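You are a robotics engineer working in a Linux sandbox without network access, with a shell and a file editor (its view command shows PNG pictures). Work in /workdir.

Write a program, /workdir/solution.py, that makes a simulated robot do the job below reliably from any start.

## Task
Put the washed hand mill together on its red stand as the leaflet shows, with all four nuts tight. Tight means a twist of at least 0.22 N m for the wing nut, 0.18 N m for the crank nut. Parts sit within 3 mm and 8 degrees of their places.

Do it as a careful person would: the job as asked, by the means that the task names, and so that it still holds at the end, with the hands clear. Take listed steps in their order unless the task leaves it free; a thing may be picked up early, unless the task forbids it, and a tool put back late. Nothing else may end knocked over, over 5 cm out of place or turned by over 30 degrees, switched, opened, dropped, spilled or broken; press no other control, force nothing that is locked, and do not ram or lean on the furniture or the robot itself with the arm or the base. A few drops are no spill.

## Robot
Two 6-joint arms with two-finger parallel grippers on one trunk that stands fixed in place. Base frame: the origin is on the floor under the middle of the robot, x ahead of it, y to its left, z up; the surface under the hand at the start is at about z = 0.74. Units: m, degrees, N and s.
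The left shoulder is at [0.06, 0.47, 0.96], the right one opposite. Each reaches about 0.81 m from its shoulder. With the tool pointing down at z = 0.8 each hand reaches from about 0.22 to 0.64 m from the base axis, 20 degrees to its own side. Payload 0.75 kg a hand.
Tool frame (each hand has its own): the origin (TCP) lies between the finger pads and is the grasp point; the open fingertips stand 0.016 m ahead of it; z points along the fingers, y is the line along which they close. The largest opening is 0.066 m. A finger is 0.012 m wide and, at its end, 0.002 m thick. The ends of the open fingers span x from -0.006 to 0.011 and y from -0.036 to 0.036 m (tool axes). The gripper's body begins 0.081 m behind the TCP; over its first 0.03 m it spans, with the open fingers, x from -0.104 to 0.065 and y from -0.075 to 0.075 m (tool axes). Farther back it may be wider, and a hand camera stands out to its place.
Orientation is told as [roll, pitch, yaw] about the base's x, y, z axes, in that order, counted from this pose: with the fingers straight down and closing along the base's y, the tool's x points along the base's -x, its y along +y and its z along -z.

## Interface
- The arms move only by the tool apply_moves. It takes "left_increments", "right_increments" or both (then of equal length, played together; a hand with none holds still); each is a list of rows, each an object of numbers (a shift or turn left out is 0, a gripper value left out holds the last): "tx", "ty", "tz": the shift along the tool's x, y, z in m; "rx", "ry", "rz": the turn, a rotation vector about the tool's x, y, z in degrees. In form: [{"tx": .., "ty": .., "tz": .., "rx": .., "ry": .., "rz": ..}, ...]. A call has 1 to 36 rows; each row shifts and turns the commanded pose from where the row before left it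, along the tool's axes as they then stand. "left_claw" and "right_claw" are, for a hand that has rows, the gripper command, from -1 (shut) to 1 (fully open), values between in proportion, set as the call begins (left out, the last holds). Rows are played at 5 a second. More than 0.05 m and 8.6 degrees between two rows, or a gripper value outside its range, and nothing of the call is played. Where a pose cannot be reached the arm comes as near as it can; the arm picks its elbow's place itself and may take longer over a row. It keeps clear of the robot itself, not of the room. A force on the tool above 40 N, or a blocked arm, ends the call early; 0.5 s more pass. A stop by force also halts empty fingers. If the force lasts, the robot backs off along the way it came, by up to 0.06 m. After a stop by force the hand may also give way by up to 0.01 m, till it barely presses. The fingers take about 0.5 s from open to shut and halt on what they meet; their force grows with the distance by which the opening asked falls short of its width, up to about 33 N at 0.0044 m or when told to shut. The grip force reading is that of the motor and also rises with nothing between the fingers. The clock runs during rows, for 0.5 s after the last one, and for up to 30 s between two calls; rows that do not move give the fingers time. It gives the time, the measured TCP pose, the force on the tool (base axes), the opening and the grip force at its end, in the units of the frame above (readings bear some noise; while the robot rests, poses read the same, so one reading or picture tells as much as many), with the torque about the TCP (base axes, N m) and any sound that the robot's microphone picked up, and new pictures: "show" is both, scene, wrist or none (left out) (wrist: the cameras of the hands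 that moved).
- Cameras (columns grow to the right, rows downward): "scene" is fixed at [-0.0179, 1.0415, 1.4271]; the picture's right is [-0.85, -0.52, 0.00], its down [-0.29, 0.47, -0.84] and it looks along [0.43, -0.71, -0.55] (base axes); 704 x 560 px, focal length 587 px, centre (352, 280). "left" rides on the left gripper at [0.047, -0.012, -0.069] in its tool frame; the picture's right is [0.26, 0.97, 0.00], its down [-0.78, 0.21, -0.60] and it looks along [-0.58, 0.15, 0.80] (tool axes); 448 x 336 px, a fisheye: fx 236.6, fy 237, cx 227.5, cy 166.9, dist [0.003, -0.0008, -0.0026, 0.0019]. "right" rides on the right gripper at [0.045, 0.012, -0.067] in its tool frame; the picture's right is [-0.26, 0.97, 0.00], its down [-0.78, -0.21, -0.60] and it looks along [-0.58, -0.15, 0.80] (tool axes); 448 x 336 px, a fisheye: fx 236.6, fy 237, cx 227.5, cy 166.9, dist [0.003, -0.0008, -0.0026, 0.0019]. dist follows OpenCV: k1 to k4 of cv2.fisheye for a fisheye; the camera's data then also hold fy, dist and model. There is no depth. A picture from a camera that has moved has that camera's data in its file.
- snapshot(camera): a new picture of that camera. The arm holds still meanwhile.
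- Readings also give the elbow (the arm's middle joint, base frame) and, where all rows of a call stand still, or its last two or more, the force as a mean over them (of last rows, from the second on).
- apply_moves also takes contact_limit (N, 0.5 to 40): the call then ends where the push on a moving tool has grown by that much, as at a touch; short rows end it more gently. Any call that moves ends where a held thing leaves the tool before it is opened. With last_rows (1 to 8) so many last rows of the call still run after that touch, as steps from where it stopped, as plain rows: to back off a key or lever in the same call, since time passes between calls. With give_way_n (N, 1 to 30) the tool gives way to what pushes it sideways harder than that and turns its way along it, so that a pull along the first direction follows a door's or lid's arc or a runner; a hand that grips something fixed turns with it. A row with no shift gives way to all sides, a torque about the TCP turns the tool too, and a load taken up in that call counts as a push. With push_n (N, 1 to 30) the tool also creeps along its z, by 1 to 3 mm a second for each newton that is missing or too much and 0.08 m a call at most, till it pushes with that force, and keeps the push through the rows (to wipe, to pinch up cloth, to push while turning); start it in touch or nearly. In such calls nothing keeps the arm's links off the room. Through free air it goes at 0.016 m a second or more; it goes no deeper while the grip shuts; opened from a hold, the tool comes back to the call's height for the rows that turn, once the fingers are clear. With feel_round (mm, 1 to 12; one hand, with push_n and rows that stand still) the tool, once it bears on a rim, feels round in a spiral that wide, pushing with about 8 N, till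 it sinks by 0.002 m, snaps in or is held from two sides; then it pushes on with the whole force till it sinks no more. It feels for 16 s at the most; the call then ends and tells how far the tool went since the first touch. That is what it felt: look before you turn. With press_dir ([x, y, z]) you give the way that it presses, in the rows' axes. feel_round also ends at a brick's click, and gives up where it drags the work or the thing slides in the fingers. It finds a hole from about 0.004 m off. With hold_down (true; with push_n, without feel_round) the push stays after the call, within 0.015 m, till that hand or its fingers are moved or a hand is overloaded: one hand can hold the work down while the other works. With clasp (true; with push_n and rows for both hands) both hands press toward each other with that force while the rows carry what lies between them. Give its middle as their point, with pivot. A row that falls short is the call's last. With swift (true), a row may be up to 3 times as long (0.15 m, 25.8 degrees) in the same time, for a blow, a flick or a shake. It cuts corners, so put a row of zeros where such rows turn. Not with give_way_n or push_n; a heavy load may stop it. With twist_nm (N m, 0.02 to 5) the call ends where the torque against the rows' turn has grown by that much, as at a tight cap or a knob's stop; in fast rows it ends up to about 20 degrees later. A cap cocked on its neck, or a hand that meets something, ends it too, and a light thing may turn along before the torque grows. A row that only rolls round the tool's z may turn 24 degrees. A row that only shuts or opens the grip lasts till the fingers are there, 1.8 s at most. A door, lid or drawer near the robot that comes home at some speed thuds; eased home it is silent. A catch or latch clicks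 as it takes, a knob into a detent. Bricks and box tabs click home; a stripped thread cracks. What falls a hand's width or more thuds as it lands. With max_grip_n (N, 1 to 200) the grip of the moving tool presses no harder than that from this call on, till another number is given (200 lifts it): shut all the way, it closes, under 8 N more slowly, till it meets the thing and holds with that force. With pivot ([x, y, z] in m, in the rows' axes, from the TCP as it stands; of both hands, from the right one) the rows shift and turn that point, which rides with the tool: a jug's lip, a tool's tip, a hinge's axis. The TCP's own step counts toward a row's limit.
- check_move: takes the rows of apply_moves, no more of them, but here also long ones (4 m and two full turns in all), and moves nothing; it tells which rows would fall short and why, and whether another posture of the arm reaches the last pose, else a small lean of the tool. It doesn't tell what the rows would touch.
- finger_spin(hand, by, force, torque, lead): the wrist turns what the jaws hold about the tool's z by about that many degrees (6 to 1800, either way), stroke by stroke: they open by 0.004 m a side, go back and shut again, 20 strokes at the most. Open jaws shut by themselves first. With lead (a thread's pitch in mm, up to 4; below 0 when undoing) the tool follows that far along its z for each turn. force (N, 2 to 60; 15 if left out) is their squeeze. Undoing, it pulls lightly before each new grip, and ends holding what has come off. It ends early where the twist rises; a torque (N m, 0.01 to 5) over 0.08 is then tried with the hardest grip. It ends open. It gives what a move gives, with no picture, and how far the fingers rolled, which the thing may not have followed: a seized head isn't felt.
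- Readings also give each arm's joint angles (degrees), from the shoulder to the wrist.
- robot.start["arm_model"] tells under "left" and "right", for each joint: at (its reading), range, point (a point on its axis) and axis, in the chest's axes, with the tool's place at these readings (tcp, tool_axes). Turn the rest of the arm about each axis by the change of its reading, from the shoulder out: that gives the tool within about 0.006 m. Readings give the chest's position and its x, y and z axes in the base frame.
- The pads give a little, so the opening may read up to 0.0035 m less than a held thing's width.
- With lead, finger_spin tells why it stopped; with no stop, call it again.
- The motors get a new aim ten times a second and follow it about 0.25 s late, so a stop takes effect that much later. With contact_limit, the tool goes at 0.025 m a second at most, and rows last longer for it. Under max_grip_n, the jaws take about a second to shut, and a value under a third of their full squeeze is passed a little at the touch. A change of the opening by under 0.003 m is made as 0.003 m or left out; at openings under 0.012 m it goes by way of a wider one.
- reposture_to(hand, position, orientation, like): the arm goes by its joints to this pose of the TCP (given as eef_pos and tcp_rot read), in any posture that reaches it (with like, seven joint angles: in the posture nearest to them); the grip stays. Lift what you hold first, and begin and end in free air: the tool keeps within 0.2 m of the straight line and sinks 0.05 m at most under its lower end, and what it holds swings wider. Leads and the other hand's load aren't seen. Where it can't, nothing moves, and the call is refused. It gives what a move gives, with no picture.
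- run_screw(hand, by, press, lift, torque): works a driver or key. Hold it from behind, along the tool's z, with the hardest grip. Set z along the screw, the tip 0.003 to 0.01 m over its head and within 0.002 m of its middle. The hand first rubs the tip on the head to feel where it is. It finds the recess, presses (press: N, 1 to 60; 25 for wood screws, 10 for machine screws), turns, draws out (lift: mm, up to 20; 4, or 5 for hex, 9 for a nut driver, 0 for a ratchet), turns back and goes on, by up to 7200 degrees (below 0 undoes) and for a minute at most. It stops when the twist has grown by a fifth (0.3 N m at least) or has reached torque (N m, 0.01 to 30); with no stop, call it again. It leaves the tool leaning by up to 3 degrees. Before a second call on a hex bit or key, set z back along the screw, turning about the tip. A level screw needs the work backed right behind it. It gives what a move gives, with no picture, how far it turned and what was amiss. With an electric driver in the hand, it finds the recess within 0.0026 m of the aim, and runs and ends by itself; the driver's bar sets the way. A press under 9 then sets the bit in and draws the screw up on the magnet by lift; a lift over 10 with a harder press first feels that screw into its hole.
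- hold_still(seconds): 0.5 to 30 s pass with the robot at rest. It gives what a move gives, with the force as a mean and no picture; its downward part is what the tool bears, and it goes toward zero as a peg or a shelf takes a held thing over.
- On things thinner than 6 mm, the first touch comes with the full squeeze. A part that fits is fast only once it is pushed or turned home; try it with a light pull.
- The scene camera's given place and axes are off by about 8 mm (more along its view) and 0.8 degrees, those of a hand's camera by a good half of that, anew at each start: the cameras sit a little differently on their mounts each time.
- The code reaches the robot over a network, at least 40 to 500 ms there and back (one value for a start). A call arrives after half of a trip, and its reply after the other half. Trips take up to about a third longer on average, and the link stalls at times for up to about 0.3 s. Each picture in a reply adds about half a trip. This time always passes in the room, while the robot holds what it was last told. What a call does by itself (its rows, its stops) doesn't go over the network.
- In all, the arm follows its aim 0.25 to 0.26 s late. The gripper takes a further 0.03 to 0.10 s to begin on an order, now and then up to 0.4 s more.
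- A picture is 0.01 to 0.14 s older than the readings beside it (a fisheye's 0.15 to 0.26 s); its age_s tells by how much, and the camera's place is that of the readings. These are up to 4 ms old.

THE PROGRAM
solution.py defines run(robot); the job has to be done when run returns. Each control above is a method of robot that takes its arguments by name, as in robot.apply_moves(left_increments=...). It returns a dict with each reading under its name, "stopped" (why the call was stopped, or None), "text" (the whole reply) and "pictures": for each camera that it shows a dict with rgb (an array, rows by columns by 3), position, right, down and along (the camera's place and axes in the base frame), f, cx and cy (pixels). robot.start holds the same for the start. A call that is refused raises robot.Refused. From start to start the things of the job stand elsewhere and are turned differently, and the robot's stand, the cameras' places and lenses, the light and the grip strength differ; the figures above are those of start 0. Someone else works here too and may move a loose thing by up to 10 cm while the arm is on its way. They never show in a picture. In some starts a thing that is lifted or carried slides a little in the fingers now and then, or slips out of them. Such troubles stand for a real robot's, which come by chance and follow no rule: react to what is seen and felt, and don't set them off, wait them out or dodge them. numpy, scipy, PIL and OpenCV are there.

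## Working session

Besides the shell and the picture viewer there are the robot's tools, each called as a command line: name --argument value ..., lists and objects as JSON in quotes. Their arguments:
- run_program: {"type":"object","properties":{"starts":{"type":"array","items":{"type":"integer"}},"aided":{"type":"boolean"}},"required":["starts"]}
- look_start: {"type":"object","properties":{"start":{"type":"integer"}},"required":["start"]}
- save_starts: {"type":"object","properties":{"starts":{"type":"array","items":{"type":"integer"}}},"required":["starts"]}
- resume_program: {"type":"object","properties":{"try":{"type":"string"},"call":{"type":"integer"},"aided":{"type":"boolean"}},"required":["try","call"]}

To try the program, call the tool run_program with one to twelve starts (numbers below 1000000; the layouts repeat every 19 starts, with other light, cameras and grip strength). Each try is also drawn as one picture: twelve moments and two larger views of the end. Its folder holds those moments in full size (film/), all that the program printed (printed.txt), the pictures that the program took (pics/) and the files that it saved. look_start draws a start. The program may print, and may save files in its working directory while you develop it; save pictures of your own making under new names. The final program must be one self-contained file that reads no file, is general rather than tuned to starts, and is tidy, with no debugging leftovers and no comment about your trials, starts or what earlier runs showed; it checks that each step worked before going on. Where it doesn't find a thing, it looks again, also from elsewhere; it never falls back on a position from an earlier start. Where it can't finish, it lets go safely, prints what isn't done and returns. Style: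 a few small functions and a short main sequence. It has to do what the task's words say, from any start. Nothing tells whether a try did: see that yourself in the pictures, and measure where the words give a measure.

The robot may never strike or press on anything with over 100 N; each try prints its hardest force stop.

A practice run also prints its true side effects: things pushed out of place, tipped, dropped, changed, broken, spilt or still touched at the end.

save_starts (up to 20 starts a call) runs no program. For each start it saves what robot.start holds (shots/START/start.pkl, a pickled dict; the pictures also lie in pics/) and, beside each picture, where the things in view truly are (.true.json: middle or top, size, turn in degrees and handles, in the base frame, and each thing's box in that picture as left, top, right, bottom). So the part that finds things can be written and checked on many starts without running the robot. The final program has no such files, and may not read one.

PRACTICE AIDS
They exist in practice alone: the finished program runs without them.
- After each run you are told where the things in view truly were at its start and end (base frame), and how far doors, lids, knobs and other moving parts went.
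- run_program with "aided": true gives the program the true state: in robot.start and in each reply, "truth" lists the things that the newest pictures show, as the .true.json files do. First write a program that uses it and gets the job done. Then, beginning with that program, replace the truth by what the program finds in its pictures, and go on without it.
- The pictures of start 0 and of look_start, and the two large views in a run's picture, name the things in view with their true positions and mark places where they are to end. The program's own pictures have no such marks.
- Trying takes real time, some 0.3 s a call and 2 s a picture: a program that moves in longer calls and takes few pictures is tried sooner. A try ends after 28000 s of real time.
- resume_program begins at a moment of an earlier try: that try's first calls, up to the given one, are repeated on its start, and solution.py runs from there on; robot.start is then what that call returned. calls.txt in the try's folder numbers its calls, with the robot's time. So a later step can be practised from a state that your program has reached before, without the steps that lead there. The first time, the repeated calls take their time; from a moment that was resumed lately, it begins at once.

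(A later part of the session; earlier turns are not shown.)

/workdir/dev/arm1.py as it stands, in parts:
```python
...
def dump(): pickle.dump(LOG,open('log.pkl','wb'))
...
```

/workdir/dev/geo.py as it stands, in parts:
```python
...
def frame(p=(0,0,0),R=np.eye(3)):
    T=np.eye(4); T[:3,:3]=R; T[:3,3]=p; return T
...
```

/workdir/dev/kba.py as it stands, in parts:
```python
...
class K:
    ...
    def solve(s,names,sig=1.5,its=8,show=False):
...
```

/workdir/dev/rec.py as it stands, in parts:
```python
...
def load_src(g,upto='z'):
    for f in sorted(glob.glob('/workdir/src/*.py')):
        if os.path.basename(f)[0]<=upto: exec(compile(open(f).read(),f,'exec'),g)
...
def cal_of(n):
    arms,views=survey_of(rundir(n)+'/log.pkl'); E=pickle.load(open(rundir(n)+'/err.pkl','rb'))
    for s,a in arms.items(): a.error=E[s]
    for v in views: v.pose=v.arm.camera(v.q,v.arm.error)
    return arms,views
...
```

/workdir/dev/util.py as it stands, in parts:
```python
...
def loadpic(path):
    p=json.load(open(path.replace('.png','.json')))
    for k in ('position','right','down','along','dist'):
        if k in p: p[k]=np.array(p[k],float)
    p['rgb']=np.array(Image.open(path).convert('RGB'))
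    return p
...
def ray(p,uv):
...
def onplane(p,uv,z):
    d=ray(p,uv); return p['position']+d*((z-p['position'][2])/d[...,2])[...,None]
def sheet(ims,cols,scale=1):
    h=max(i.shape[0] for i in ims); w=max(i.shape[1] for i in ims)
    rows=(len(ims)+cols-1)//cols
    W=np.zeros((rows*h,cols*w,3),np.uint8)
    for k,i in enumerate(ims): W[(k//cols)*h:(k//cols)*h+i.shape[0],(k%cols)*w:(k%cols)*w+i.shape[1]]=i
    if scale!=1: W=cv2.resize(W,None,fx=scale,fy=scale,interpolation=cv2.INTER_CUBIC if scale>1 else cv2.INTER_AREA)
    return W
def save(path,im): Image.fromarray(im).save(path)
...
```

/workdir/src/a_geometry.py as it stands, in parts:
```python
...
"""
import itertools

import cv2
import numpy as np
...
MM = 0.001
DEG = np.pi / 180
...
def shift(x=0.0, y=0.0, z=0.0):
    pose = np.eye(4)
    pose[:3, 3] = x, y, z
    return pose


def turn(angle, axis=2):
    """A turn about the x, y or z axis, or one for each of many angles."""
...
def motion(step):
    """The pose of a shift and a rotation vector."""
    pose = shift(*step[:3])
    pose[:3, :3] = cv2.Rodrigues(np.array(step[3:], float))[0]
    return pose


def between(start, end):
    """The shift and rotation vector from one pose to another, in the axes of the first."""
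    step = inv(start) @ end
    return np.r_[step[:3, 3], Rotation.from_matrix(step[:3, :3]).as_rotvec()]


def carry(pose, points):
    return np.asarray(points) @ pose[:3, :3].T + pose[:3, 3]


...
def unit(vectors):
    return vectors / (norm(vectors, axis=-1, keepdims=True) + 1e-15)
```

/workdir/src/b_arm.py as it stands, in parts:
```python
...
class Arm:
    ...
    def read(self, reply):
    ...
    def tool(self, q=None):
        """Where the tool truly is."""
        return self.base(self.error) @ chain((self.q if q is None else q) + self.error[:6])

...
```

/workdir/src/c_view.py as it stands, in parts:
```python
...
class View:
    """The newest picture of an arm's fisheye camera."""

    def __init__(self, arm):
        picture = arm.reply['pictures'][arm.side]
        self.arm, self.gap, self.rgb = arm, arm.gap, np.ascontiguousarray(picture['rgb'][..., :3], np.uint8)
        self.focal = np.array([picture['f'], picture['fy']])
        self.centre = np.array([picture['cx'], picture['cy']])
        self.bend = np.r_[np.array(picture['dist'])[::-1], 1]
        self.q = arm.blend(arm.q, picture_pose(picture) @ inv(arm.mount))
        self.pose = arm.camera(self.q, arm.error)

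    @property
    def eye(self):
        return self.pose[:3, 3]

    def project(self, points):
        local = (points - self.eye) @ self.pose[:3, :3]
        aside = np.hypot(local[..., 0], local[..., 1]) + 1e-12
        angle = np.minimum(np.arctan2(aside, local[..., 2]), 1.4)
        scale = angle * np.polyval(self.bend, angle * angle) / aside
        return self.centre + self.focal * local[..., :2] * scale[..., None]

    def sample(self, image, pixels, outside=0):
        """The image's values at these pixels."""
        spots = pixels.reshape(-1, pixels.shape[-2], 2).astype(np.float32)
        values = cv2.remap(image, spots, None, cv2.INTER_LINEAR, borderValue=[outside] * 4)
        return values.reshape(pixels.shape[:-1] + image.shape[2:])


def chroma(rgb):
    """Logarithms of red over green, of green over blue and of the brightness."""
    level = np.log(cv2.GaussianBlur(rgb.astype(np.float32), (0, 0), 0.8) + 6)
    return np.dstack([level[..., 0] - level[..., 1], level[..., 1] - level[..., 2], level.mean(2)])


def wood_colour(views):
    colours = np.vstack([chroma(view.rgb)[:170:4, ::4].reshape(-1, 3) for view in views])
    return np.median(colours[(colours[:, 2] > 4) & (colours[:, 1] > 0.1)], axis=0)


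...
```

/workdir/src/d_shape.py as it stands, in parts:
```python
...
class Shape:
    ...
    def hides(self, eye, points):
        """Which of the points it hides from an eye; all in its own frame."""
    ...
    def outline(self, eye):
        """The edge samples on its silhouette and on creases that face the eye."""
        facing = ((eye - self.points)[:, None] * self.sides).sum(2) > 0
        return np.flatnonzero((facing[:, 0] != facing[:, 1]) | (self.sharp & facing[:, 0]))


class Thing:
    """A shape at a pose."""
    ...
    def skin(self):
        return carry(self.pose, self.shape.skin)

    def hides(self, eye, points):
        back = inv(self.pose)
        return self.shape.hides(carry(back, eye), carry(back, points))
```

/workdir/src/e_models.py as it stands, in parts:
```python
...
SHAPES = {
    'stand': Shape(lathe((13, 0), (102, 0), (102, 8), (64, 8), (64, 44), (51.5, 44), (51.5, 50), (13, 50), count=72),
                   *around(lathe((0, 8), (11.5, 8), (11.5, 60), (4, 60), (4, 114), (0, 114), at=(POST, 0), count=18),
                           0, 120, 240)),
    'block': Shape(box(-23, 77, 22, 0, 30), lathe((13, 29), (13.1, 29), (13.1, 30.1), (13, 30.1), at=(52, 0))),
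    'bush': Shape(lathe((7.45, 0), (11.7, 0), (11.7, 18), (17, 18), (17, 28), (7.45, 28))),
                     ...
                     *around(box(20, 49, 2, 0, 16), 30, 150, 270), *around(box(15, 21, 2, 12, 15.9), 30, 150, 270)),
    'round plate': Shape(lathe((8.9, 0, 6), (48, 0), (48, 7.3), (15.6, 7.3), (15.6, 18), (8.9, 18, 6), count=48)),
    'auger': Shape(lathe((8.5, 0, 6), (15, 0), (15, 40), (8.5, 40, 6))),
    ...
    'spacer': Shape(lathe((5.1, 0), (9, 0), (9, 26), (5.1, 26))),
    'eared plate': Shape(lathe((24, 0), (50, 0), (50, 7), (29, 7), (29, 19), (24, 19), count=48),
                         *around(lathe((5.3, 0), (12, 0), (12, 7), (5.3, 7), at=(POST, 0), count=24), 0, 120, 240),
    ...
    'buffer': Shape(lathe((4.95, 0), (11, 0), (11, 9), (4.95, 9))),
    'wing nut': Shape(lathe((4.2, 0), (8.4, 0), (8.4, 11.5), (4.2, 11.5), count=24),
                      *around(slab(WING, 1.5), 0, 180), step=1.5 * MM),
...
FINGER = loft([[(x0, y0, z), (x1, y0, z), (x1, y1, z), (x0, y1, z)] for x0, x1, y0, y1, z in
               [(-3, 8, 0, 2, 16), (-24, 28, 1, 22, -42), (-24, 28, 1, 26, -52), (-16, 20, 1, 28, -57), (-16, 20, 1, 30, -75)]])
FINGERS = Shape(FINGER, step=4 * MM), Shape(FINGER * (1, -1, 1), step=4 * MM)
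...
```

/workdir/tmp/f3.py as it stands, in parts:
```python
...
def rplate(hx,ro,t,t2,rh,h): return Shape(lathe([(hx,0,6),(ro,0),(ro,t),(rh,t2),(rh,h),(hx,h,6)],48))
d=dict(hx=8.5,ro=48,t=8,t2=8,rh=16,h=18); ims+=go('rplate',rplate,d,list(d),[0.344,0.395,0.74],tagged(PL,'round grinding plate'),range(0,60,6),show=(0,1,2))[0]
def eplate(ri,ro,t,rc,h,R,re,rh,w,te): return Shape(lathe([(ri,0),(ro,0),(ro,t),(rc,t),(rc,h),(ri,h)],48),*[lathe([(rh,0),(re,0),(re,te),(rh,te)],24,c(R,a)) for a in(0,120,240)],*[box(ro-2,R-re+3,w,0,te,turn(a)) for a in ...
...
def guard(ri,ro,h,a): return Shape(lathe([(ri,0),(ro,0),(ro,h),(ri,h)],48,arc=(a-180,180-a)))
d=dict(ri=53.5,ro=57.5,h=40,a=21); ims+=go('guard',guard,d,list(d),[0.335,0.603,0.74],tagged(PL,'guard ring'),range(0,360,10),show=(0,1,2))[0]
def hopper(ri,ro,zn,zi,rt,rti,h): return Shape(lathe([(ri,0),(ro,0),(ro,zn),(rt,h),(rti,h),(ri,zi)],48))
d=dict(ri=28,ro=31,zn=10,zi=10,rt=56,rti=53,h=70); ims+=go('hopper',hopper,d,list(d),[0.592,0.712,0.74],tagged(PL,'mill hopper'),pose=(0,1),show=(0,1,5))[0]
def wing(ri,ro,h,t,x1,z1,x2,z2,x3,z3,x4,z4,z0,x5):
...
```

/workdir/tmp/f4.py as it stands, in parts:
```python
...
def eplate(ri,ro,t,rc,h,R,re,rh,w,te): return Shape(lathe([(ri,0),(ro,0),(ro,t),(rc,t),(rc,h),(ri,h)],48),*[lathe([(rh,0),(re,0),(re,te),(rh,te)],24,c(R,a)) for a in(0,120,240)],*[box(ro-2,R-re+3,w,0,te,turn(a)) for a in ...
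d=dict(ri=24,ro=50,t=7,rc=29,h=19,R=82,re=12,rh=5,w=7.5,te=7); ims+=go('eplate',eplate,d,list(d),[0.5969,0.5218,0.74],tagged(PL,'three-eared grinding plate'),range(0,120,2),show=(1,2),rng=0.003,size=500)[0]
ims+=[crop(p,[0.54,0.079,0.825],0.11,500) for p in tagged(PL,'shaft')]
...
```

View /workdir/tmp/a.png

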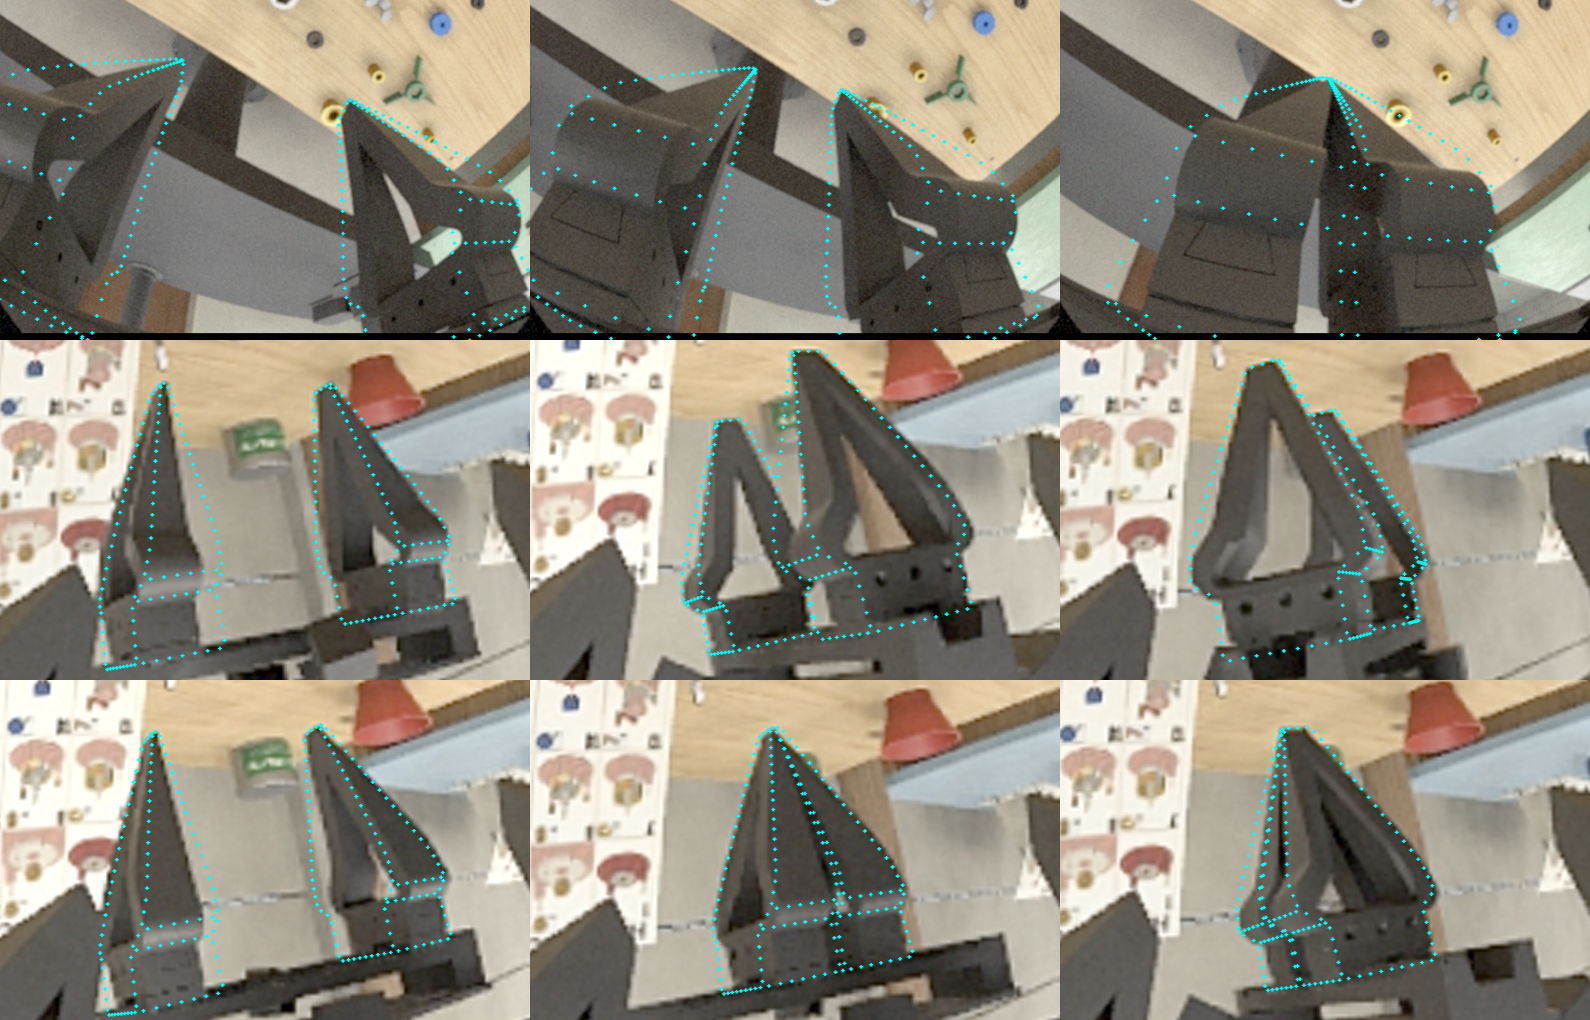

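```bash
cd /workdir && python3 - <<'E'
import re
s=open('src/e_models.py').read()
s=s.replace("[(-3, 8, 0, 2, 16), (-24, 28, 1, 22, -42), (-24, 28, 1, 26, -52), (-16, 20, 1, 28, -57), (-16, 20, 1, 30, -75)]","[(-3, 8, 0, 2, 16), (-24, 28, 2, 22, -42), (-24, 28, 2.5, 26, -52), (-16, 20, 3, 28, -57), (-16, 20, 3, 30, -75)]")
open('src/e_models.py','w').write(s)
s=open('src/c_view.py').read()
s=s.replace('''    def project(self, points):''','''    @property
    def fingers(self):
        return fingers(self.arm.tool(self.q), self.gap)

    @cached_property
    def gradients(self):
        smooth = cv2.GaussianBlur(self.rgb.astype(np.float32), (0, 0), 0.6)
        return [cv2.Scharr(smooth, -1, *axis).astype(np.int16) for axis in ((1, 0), (0, 1))]

    def shows(self, points, blockers=()):
        """Which points lie within the picture with nothing in front of them."""
        pixels = self.project(points)
        shown = np.all((pixels > 4) & (pixels < np.array(self.rgb.shape[1::-1]) - 5), axis=-1)
        shown &= norm(pixels - self.centre, axis=-1) < 1.05 * self.focal[0]
        for thing in blockers:
            shown[shown] = ~thing.hides(self.eye, points[shown])
        return shown

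    def project(self, points):''')
open('src/c_view.py','w').write(s)
s=open('src/a_geometry.py').read()
s=s.replace("import itertools\n","import itertools\nfrom functools import cached_property\n")
open('src/a_geometry.py','w').write(s)
E
cat > src/f_fit.py <<'E'


# ---------------------------------------------------------------- fitting models to pictures

def spread(x, y, z, rx, ry, rz):
    """How far a pose may be off, given in millimetres and degrees."""
    return np.array([x * MM, y * MM, z * MM, rx * DEG, ry * DEG, rz * DEG])


def visible_edges(things, view, others):
    """Points on the things' edges that a view shows, their directions and their weights."""
    samples = []
    for thing in things:
        some = thing.shape.outline(carry(inv(thing.pose), view.eye))
        samples.append(np.c_[carry(thing.pose, thing.shape.points[some]),
                             thing.shape.tangents[some] @ thing.pose[:3, :3].T, thing.shape.weights[some]])
    samples = np.vstack(samples)
    samples = samples[view.shows(samples[:, :3], [*view.fingers, *things, *others])]
    return samples[:, :3], samples[:, 3:6], samples[:, 6]


def edge_peaks(view, pixels, normals, reach):
    """Along each normal: the distances at which the picture has an edge across it, and how clear each is."""
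    steps = np.arange(-reach, reach + 0.1, 0.5)
    gx, gy = [view.sample(g, pixels[:, None] + steps[:, None] * normals[:, None]) / 32 for g in view.gradients]
    nx, ny = normals.T[..., None, None]
    strength = np.maximum(norm(gx * nx + gy * ny, axis=2) - 0.7 * norm(gx * ny - gy * nx, axis=2), 0)
    a, b, c = strength[:, :-2], strength[:, 1:-1], strength[:, 2:]
    peak = (b > a) & (b >= c)
    offsets = steps[1:-1] + peak * 0.25 * (a - c) / np.minimum(a - 2 * b + c, -1e-6)
    return offsets, peak * b * b / (b * b + 36) * np.sqrt(np.minimum(b, 40) / 20)


def edge_rows(view, points, tangents, frame, reach):
    """How the edges move across themselves in the picture as `frame` moves, and the peaks near them."""
    pixels = view.project(points)
    normals = unit(view.project(points + 0.1 * MM * tangents) - pixels)[:, ::-1] * (1, -1)
    push = ((view.project(points + 1e-5 * frame[:3, None, :3].T.transpose(0, 1, 2)) - pixels) * normals).sum(2).T / 1e-5
    return np.c_[push, np.cross(carry(inv(frame), points), push)], *edge_peaks(view, pixels, normals, reach)


def fit(things, views, frame, leeway, others=(), reach=6):
    """The motion of things as one, with `leeway` in the axes of `frame`, that lays their edges on those in the
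    pictures, and the share of their edges that the pictures then bear out."""
    seen = [(view, *visible_edges(things, view, others)) for view in views]
    seen = [entry for entry in seen if len(entry[1]) > 5]
    if not seen:
        return np.eye(4), 0.0
    weights, state = np.concatenate([entry[3] for entry in seen]), np.zeros(6)
    for blurs in np.geomspace(reach / 2, 0.6, 12).reshape(3, 4):
        move = frame @ motion(state) @ inv(frame)
        rows = [edge_rows(view, carry(move, points), tangents @ move[:3, :3].T, move @ frame, round(2 * blurs[0]) + 1)
                for view, points, tangents, _ in seen]
        slope, offsets, clear = map(np.concatenate, zip(*rows))
        step = np.zeros(6)
        for blur in np.repeat(blurs, 2):
            pull = clear * np.exp(-0.5 * ((offsets - (slope @ step)[:, None]) / blur) ** 2)
            total = pull.sum(1)
            trust = weights * total / (total + 0.15)
            aim = (pull * offsets).sum(1) / (total + 1e-9)
            step = np.linalg.solve(slope.T * trust @ slope + np.diag(leeway ** -2),
                                   slope.T @ (trust * aim) - state / leeway ** 2)
        state = between(np.eye(4), motion(state) @ motion(step))
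    return frame @ motion(state) @ inv(frame), trust.sum() / weights.sum()


def adjust(thing, views, leeway, others=(), reach=6):
    """Fits one thing, with `leeway` about its middle and in the base's axes."""
    move, support = fit([thing], views, shift(*thing.centre), leeway, others, reach)
    thing.pose = move @ thing.pose
    return support
E
sed -i 's/frame\[:3, None, :3\].T.transpose(0, 1, 2)/frame[:3, :3].T[:, None]/' src/f_fit.py
cat >> dev/rec.py <<'E'
NAMES={'flanged bush':'bush','mill shaft':'shaft','meal sweeper':'sweeper','round grinding plate':'round plate','feed auger':'auger','guard ring':'guard','three-eared grinding plate':'eared plate','brass spacer':'spacer','rubber buffer':'buffer','mill hopper':'hopper','mill crank':'crank','wing nut':'wing nut'}
def truth_of(views):
    T={}
    for v in views:
        for t in v.truth or []:
            n=NAMES.get(t['name'],t['name'])
            if not any(k[0]==n and norm(np.subtract(k[1],t['centre']))<0.004 for k in T): T[(n,tuple(t['centre']))]=t
    return [(k[0],np.array(k[1]),t) for k,t in T.items()]
def draw(v,things,size=300,others=(),c=None,rad=None,dot=14):
    c=things[0].centre if c is None else c; rad=rad or things[0].shape.radius*1.25; u=v.project(c); s=size/(2*rad/norm(c-v.eye)*237)
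    M=np.array([[s,0,size/2-u[0]*s],[0,s,size/2-u[1]*s]]); im=cv2.warpAffine(v.rgb,M,(size,size),flags=cv2.INTER_CUBIC)
    for k,t in enumerate(things):
        P=visible_edges([t],v,[o for o in [*things,*others] if o is not t])[0]
        for x in (v.project(P)-u)*s+size/2: cv2.circle(im,(int(x[0]*16),int(x[1]*16)),dot,[(0,255,255),(255,0,255),(0,255,0)][k%3],-1,cv2.LINE_AA,4)
    return im
def label(im,t): cv2.putText(im,str(t),(3,13),0,0.45,(0,0,0),3,cv2.LINE_AA); cv2.putText(im,str(t),(3,13),0,0.45,(255,255,255),1,cv2.LINE_AA); return im
E
cat > tmp/col.py <<'E'
exec(open('/workdir/dev/rec.py').read()); load_src(globals())
np.set_printoptions(precision=2,suppress=True,linewidth=220)
out={}
for n in range(19):
    arms,views=cal_of(n); T=truth_of(views)
    if n==0: print([(k,t['yaw'],t['size']) for k,c,t in T])
    woods={a:wood_colour([v for v in views if v.arm is a]) for a in arms.values()}
    print(n,len(T),[w for w in woods.values()],[(t['name'][:4],t['tilt'],t['foot_top_z']) for k,c,t in T if k=='wing nut' and (t['tilt']!=90 or t['foot_top_z']!=[0.74,0.758])])
    for v in views: v.col=chroma(v.rgb)-woods[v.arm]
    for k,c,t in T:
        k='crank nut' if k not in SHAPES and 'nut' in k else k
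        if k not in SHAPES: continue
        sh=SHAPES[k]; R=turn(t['yaw']*DEG+(-30*DEG if k=='sweeper' else 0))@turn(t['tilt']*DEG,0); th=Thing(sh,shift(*c)@R@shift(*-sh.centre))
        V=sorted([v for v in views if v.shows(c[None],v.fingers)[0]],key=lambda v:norm(v.eye-c))[:6]
        s=adjust(th,V,spread(2,2,.3,.3,.3,5)); out.setdefault(k,[])
        for v in V:
            P=th.skin[::max(1,len(sh.skin)//400)]; P=P[v.shows(P,[th,*v.fingers])]
            if len(P)>5: out[k].append((n,v.arm.side,s,(th.centre-c)/MM,v.sample(v.col,v.project(P))))
pickle.dump(out,open('tmp/col.pkl','wb'))
for k,R in out.items():
    C=np.vstack([r[4] for r in R]); print('%12s'%k,'sup',np.percentile([r[2] for r in R],[0,10,50,100]),'err',np.percentile([norm(r[3][:2]) for r in R],[50,90,100]),*[np.percentile(C[:,i],[5,25,50,75,95]) for i in range(3)])
E
time python3 tmp/col.py
```

```text
[('bush', -81.0, [0.034, 0.032, 0.028]), ('shaft', -90.0, [0.028, 0.028, 0.163]), ('sweeper', 9.0, [0.087, 0.075, 0.023]), ('round plate', 65.0, [0.096, 0.096, 0.018]), ('auger', -66.0, [0.036, 0.036, 0.04]), ('guard', 42.0, [0.115, 0.111, 0.04]), ('eared plate', 0.0, [0.166, 0.147, 0.019]), ('spacer', -47.0, [0.018, 0.018, 0.026]), ('buffer', -158.0, [0.022, 0.022, 0.009]), ('spacer', -90.0, [0.018, 0.018, 0.026]), ('buffer', -175.0, [0.022, 0.022, 0.009]), ('spacer', -43.0, [0.018, 0.018, 0.026]), ('buffer', 26.0, [0.022, 0.022, 0.009]), ('hopper', -168.0, [0.112, 0.112, 0.07]), ('crank', -20.0, [0.115, 0.026, 0.06]), ('wing nut', -155.0, [0.039, 0.018, 0.023])]
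0 16 [array([0.16, 0.31, 5.08], dtype=float32), array([0.17, 0.32, 4.99], dtype=float32)] []
1 18 [array([0.2 , 0.35, 5.09], dtype=float32), array([0.16, 0.34, 5.06], dtype=float32)] []
2 16 [array([0.21, 0.4 , 5.02], dtype=float32), array([0.23, 0.41, 4.93], dtype=float32)] []
3 16 [array([0.16, 0.34, 5.14], dtype=float32), array([0.16, 0.33, 5.08], dtype=float32)] []
4 17 [array([0.29, 0.44, 4.9 ], dtype=float32), array([0.09, 0.34, 4.85], dtype=float32)] [('wing', 92, [0.736, 0.762])]
5 16 [array([0.23, 0.41, 5.03], dtype=float32), array([0.17, 0.44, 5.2 ], dtype=float32)] []
6 16 [array([0.2 , 0.32, 5.04], dtype=float32), array([0.24, 0.41, 4.88], dtype=float32)] []
7 16 [array([0.24, 0.41, 4.89], dtype=float32), array([0.13, 0.33, 5.1 ], dtype=float32)] []
8 16 [array([0.18, 0.35, 5.05], dtype=float32), array([0.23, 0.4 , 5.02], dtype=float32)] []
9 17 [array([0.18, 0.36, 4.99], dtype=float32), array([0.18, 0.38, 4.85], dtype=float32)] [('wing', 90, [0.736, 0.761])]
10 16 [array([0.21, 0.39, 5.  ], dtype=float32), array([0.2 , 0.39, 4.99], dtype=float32)] []
11 16 [array([0.19, 0.37, 5.03], dtype=float32), array([0.3 , 0.43, 4.95], dtype=float32)] []
12 17 [array([0.13, 0.36, 5.29], dtype=float32), array([0.09, 0.3 , 5.19], dtype=float32)] [('wing', 90, [0.736, 0.761])]
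13 17 [array([0.15, 0.36, 5.15], dtype=float32), array([0.19, 0.39, 5.09], dtype=float32)] []
14 16 [array([0.22, 0.42, 4.98], dtype=float32), array([0.23, 0.43, 4.9 ], dtype=float32)] []
15 16 [array([0.18, 0.39, 5.08], dtype=float32), array([0.2 , 0.41, 5.06], dtype=float32)] []
16 16 [array([0.21, 0.42, 4.97], dtype=float32), array([0.23, 0.42, 4.95], dtype=float32)] [('wing', 90, [0.736, 0.761])]
17 16 [array([0.08, 0.3 , 5.32], dtype=float32), array([0.19, 0.36, 5.07], dtype=float32)] []
18 17 [array([0.2 , 0.38, 5.07], dtype=float32), array([0.19, 0.37, 5.  ], dtype=float32)] []
        bush sup [0.25 0.58 0.7  0.77] err [3.28 5.46 7.55] [-0.11  0.05  0.11  0.19  0.34] [-0.04  0.28  0.51  0.7   1.01] [-1.79 -1.01 -0.65 -0.25  0.28]
       shaft sup [0.51 0.52 0.57 0.65] err [2.88 6.41 7.83] [-0.11 -0.02  0.02  0.06  0.13] [-0.24 -0.1   0.    0.06  0.11] [-0.62 -0.42 -0.3  -0.15  0.09]
     sweeper sup [0.23 0.27 0.32 0.46] err [3.16 5.18 7.3 ] [-0.62 -0.35 -0.08  0.01  0.05] [-0.03  0.03  0.06  0.11  0.23] [-0.97 -0.6  -0.33 -0.08  0.11]
 round plate sup [0.68 0.71 0.75 0.79] err [ 3.88  7.96 11.13] [-0.16 -0.14 -0.12 -0.06 -0.01] [-0.32 -0.31 -0.28 -0.19 -0.1 ] [-0.83 -0.5  -0.34 -0.22 -0.05]
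       auger sup [0.52 0.55 0.6  0.64] err [3.21 7.12 7.71] [-0.16 -0.12 -0.08 -0.03  0.06] [-0.29 -0.23 -0.18 -0.1   0.03] [-1.42 -0.66 -0.36 -0.08  0.29]
       guard sup [0.37 0.55 0.6  0.65] err [ 6.54 10.8  11.29] [-0.    0.04  0.1   0.15  0.23] [0.03 0.32 0.52 0.77 1.08] [-1.18 -0.7  -0.41 -0.15  0.07]
 eared plate sup [0.13 0.14 0.16 0.2 ] err [4.03 6.04 8.28] [-0.14 -0.11 -0.01  0.01  0.05] [-0.31 -0.27 -0.03  0.04  0.08] [-0.94 -0.59 -0.33 -0.03  0.13]
      spacer sup [0.61 0.68 0.73 0.82] err [3.02 6.35 7.81] [-0.08  0.04  0.1   0.18  0.29] [-0.07  0.18  0.34  0.62  0.95] [-1.62 -0.87 -0.52 -0.24  0.14]
      buffer sup [0.36 0.65 0.72 0.83] err [2.97 5.44 8.06] [-0.11 -0.06 -0.01  0.02  0.08] [-0.23 -0.17 -0.09 -0.01  0.08] [-1.37 -1.07 -0.82 -0.51 -0.25]
      hopper sup [0.64 0.65 0.7  0.74] err [ 5.52 10.57 15.07] [0.3  0.52 0.8  0.92 1.02] [-0.1  -0.02  0.03  0.09  0.17] [-1.55 -1.16 -0.96 -0.78 -0.49]
       crank sup [0.59 0.6  0.68 0.74] err [3.13 6.29 8.97] [0.1  0.21 0.3  0.42 0.69] [-0.11 -0.01  0.05  0.15  0.3 ] [-0.94 -0.66 -0.5  -0.34 -0.09]
    wing nut sup [0.31 0.48 0.64 0.73] err [3.43 5.06 8.46] [-0.18 -0.16 -0.12 -0.07  0.02] [-0.35 -0.29 -0.24 -0.16 -0.03] [-0.6  -0.28 -0.03  0.24  0.46]
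real	0m22.897s
user	0m22.343s
sys	0m0.373s
```

```bash
cd /workdir && cat > tmp/e1.py <<'E'
exec(open('/workdir/dev/rec.py').read()); load_src(globals())
from PIL import Image
np.set_printoptions(precision=3,suppress=True,linewidth=220)
arms,views=cal_of(0); c=np.array([0.78,0.15,0.85])
V=[v for v in views if v.shows(c[None],v.fingers)[0]]
ims=[label(v.rgb.copy(),f'{views.index(v)} {v.eye}') for v in V[:6]]
ims+=[cv2.resize(np.array(Image.open(f'shots/{n}/pics/000_scene.png').convert('RGB'))[60:396,0:448],(448,336)) for n in (3,4,9)]
save('tmp/a.png',sheet(ims,3))
E
python3 tmp/e1.py
```

```text
(no output)
```

View /workdir/tmp/a.png

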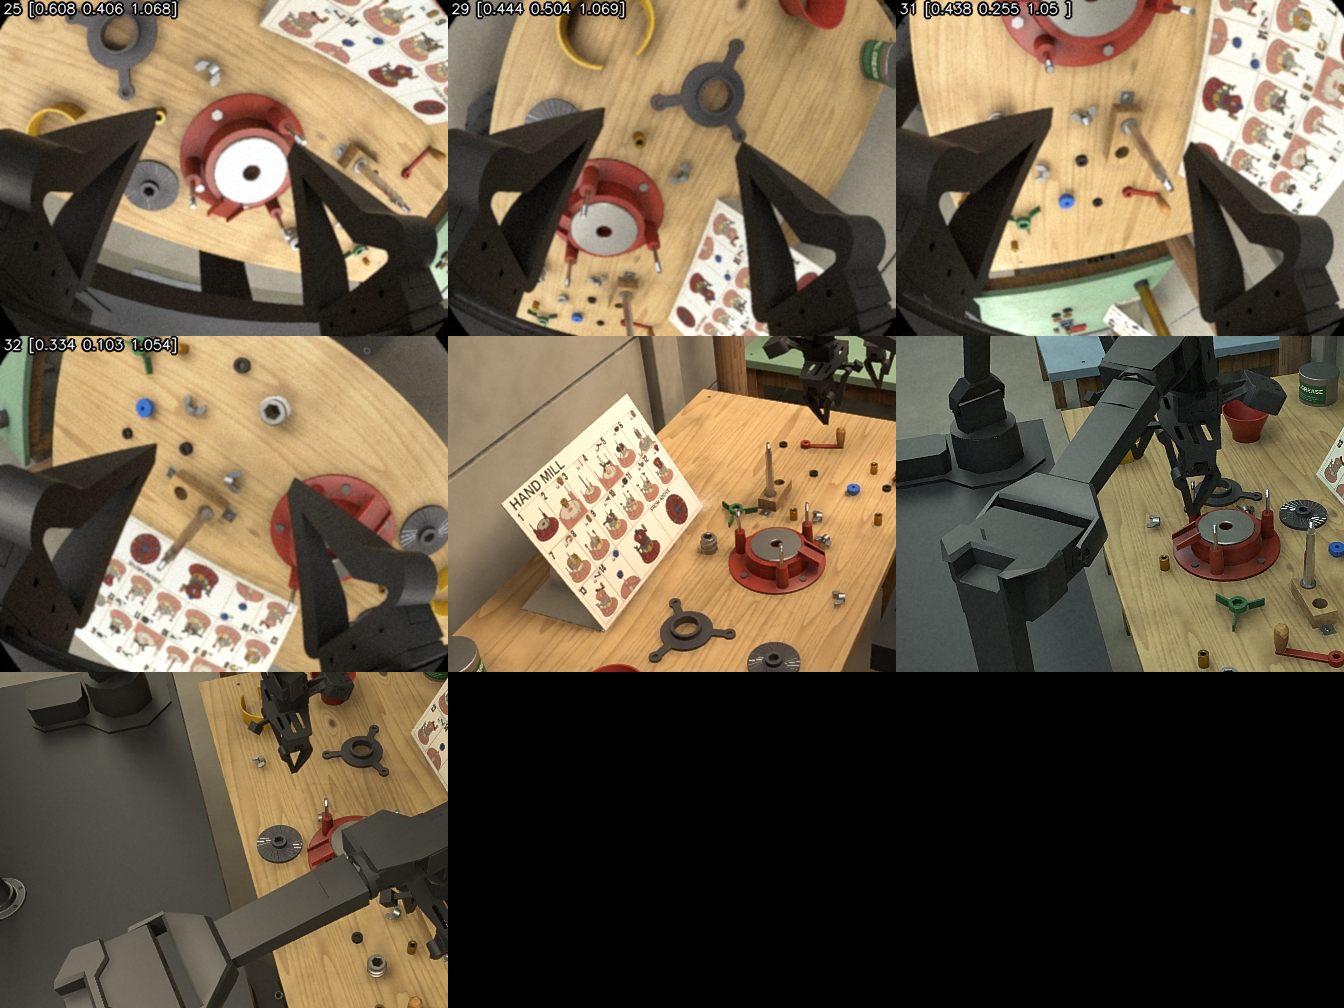

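```bash
cd /workdir && python3 - <<'E'
import sys; sys.path.insert(0,'dev')
from util import *
p=loadpic('start0/pics/000_scene.png')
A=onplane(p,[229,298],0.745); d=np.array([0.077,-0.41,0]); d/=np.linalg.norm(d); print(A)
for uv,o in(([141,168],0),([252,102],0.417)):
    r=ray(p,uv); X=p['position']+r*(((A+o*d)-p['position'])@d)/(r@d); v=X-A-o*d; print(X,np.linalg.norm(v),np.degrees(np.arccos(v[2]/np.linalg.norm(v))))
E
cat > tmp/m2.py <<'E'
exec(open('/workdir/dev/rec.py').read()); load_src(globals())
np.set_printoptions(precision=2,suppress=True,linewidth=220)
for n in (0,4,12,17):
    arms,views=cal_of(n); woods={a:wood_colour([v for v in views if v.arm is a]) for a in arms.values()}
    for a in arms.values():
        C=np.vstack([(chroma(v.rgb)-woods[a])[:150].reshape(-1,3) for v in views if v.arm is a])
        f=lambda m:(m.sum(),np.median(C[m],axis=0) if m.any() else 0)
        print(n,a.side,'blue',*f(C[:,1]<-0.75),'green',*f((C[:,0]<-0.5)&(C[:,1]>-0.1)&(C[:,2]<-0.3)),'paper',*f((C[:,2]>0.15)&(C[:,1]<-0.15)),'red',*f(C[:,0]>0.5),'yellow',*f(C[:,1]>0.5))
E
python3 tmp/m2.py
```

```text
[0.69903757 0.34270441 0.745     ]
[0.84949048 0.3709602  1.00150063] 0.29870895607885123 30.829349869082627
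[ 0.92271788 -0.03957755  1.00854797] 0.3028876155452691 29.527644165457563
0 left blue 212 [-0.68 -0.83 -0.26] green 406 [-0.54  0.12 -0.76] paper 39685 [-0.15 -0.26  0.38] red 37639 [ 0.67 -0.08 -0.81] yellow 10334 [ 0.12  0.76 -0.55]
0 right blue 1317 [-0.64 -0.84 -0.37] green 1349 [-0.58  0.08 -0.45] paper 12695 [-0.13 -0.21  0.4 ] red 10100 [ 0.7  -0.03 -0.87] yellow 3088 [ 0.14  0.75 -0.83]
4 left blue 557 [-0.66 -0.86 -0.32] green 847 [-0.55  0.12 -0.69] paper 41613 [-0.15 -0.24  0.39] red 38201 [ 0.68 -0.05 -0.86] yellow 10761 [ 0.15  0.92 -0.71]
4 right blue 205 [-0.61 -0.85 -0.4 ] green 811 [-0.6   0.07 -0.63] paper 21374 [-0.14 -0.23  0.28] red 12552 [ 0.69 -0.08 -0.84] yellow 2915 [ 0.14  0.74 -0.84]
12 left blue 318 [-0.5  -0.78 -0.16] green 16 [-0.51  0.22 -0.85] paper 125862 [-0.13 -0.24  0.23] red 54746 [ 0.75 -0.02 -0.77] yellow 9938 [ 0.24  0.76 -0.68]
12 right blue 485 [-0.66 -0.82 -0.34] green 673 [-0.55  0.15 -0.48] paper 11071 [-0.13 -0.27  0.32] red 10992 [ 0.74 -0.   -0.79] yellow 1124 [ 0.26  0.77 -1.01]
17 left blue 24 [-0.36 -0.79 -0.72] green 94 [-0.52  0.16 -0.4 ] paper 135487 [-0.08 -0.25  0.23] red 47504 [ 0.75  0.02 -0.74] yellow 9002 [ 0.23  0.88 -0.58]
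17 right blue 377 [-0.62 -0.79 -0.2 ] green 531 [-0.57  0.15 -0.49] paper 2560 [-0.12 -0.22  0.35] red 10941 [ 0.76  0.05 -0.94] yellow 2240 [ 0.26  0.82 -0.93]
```

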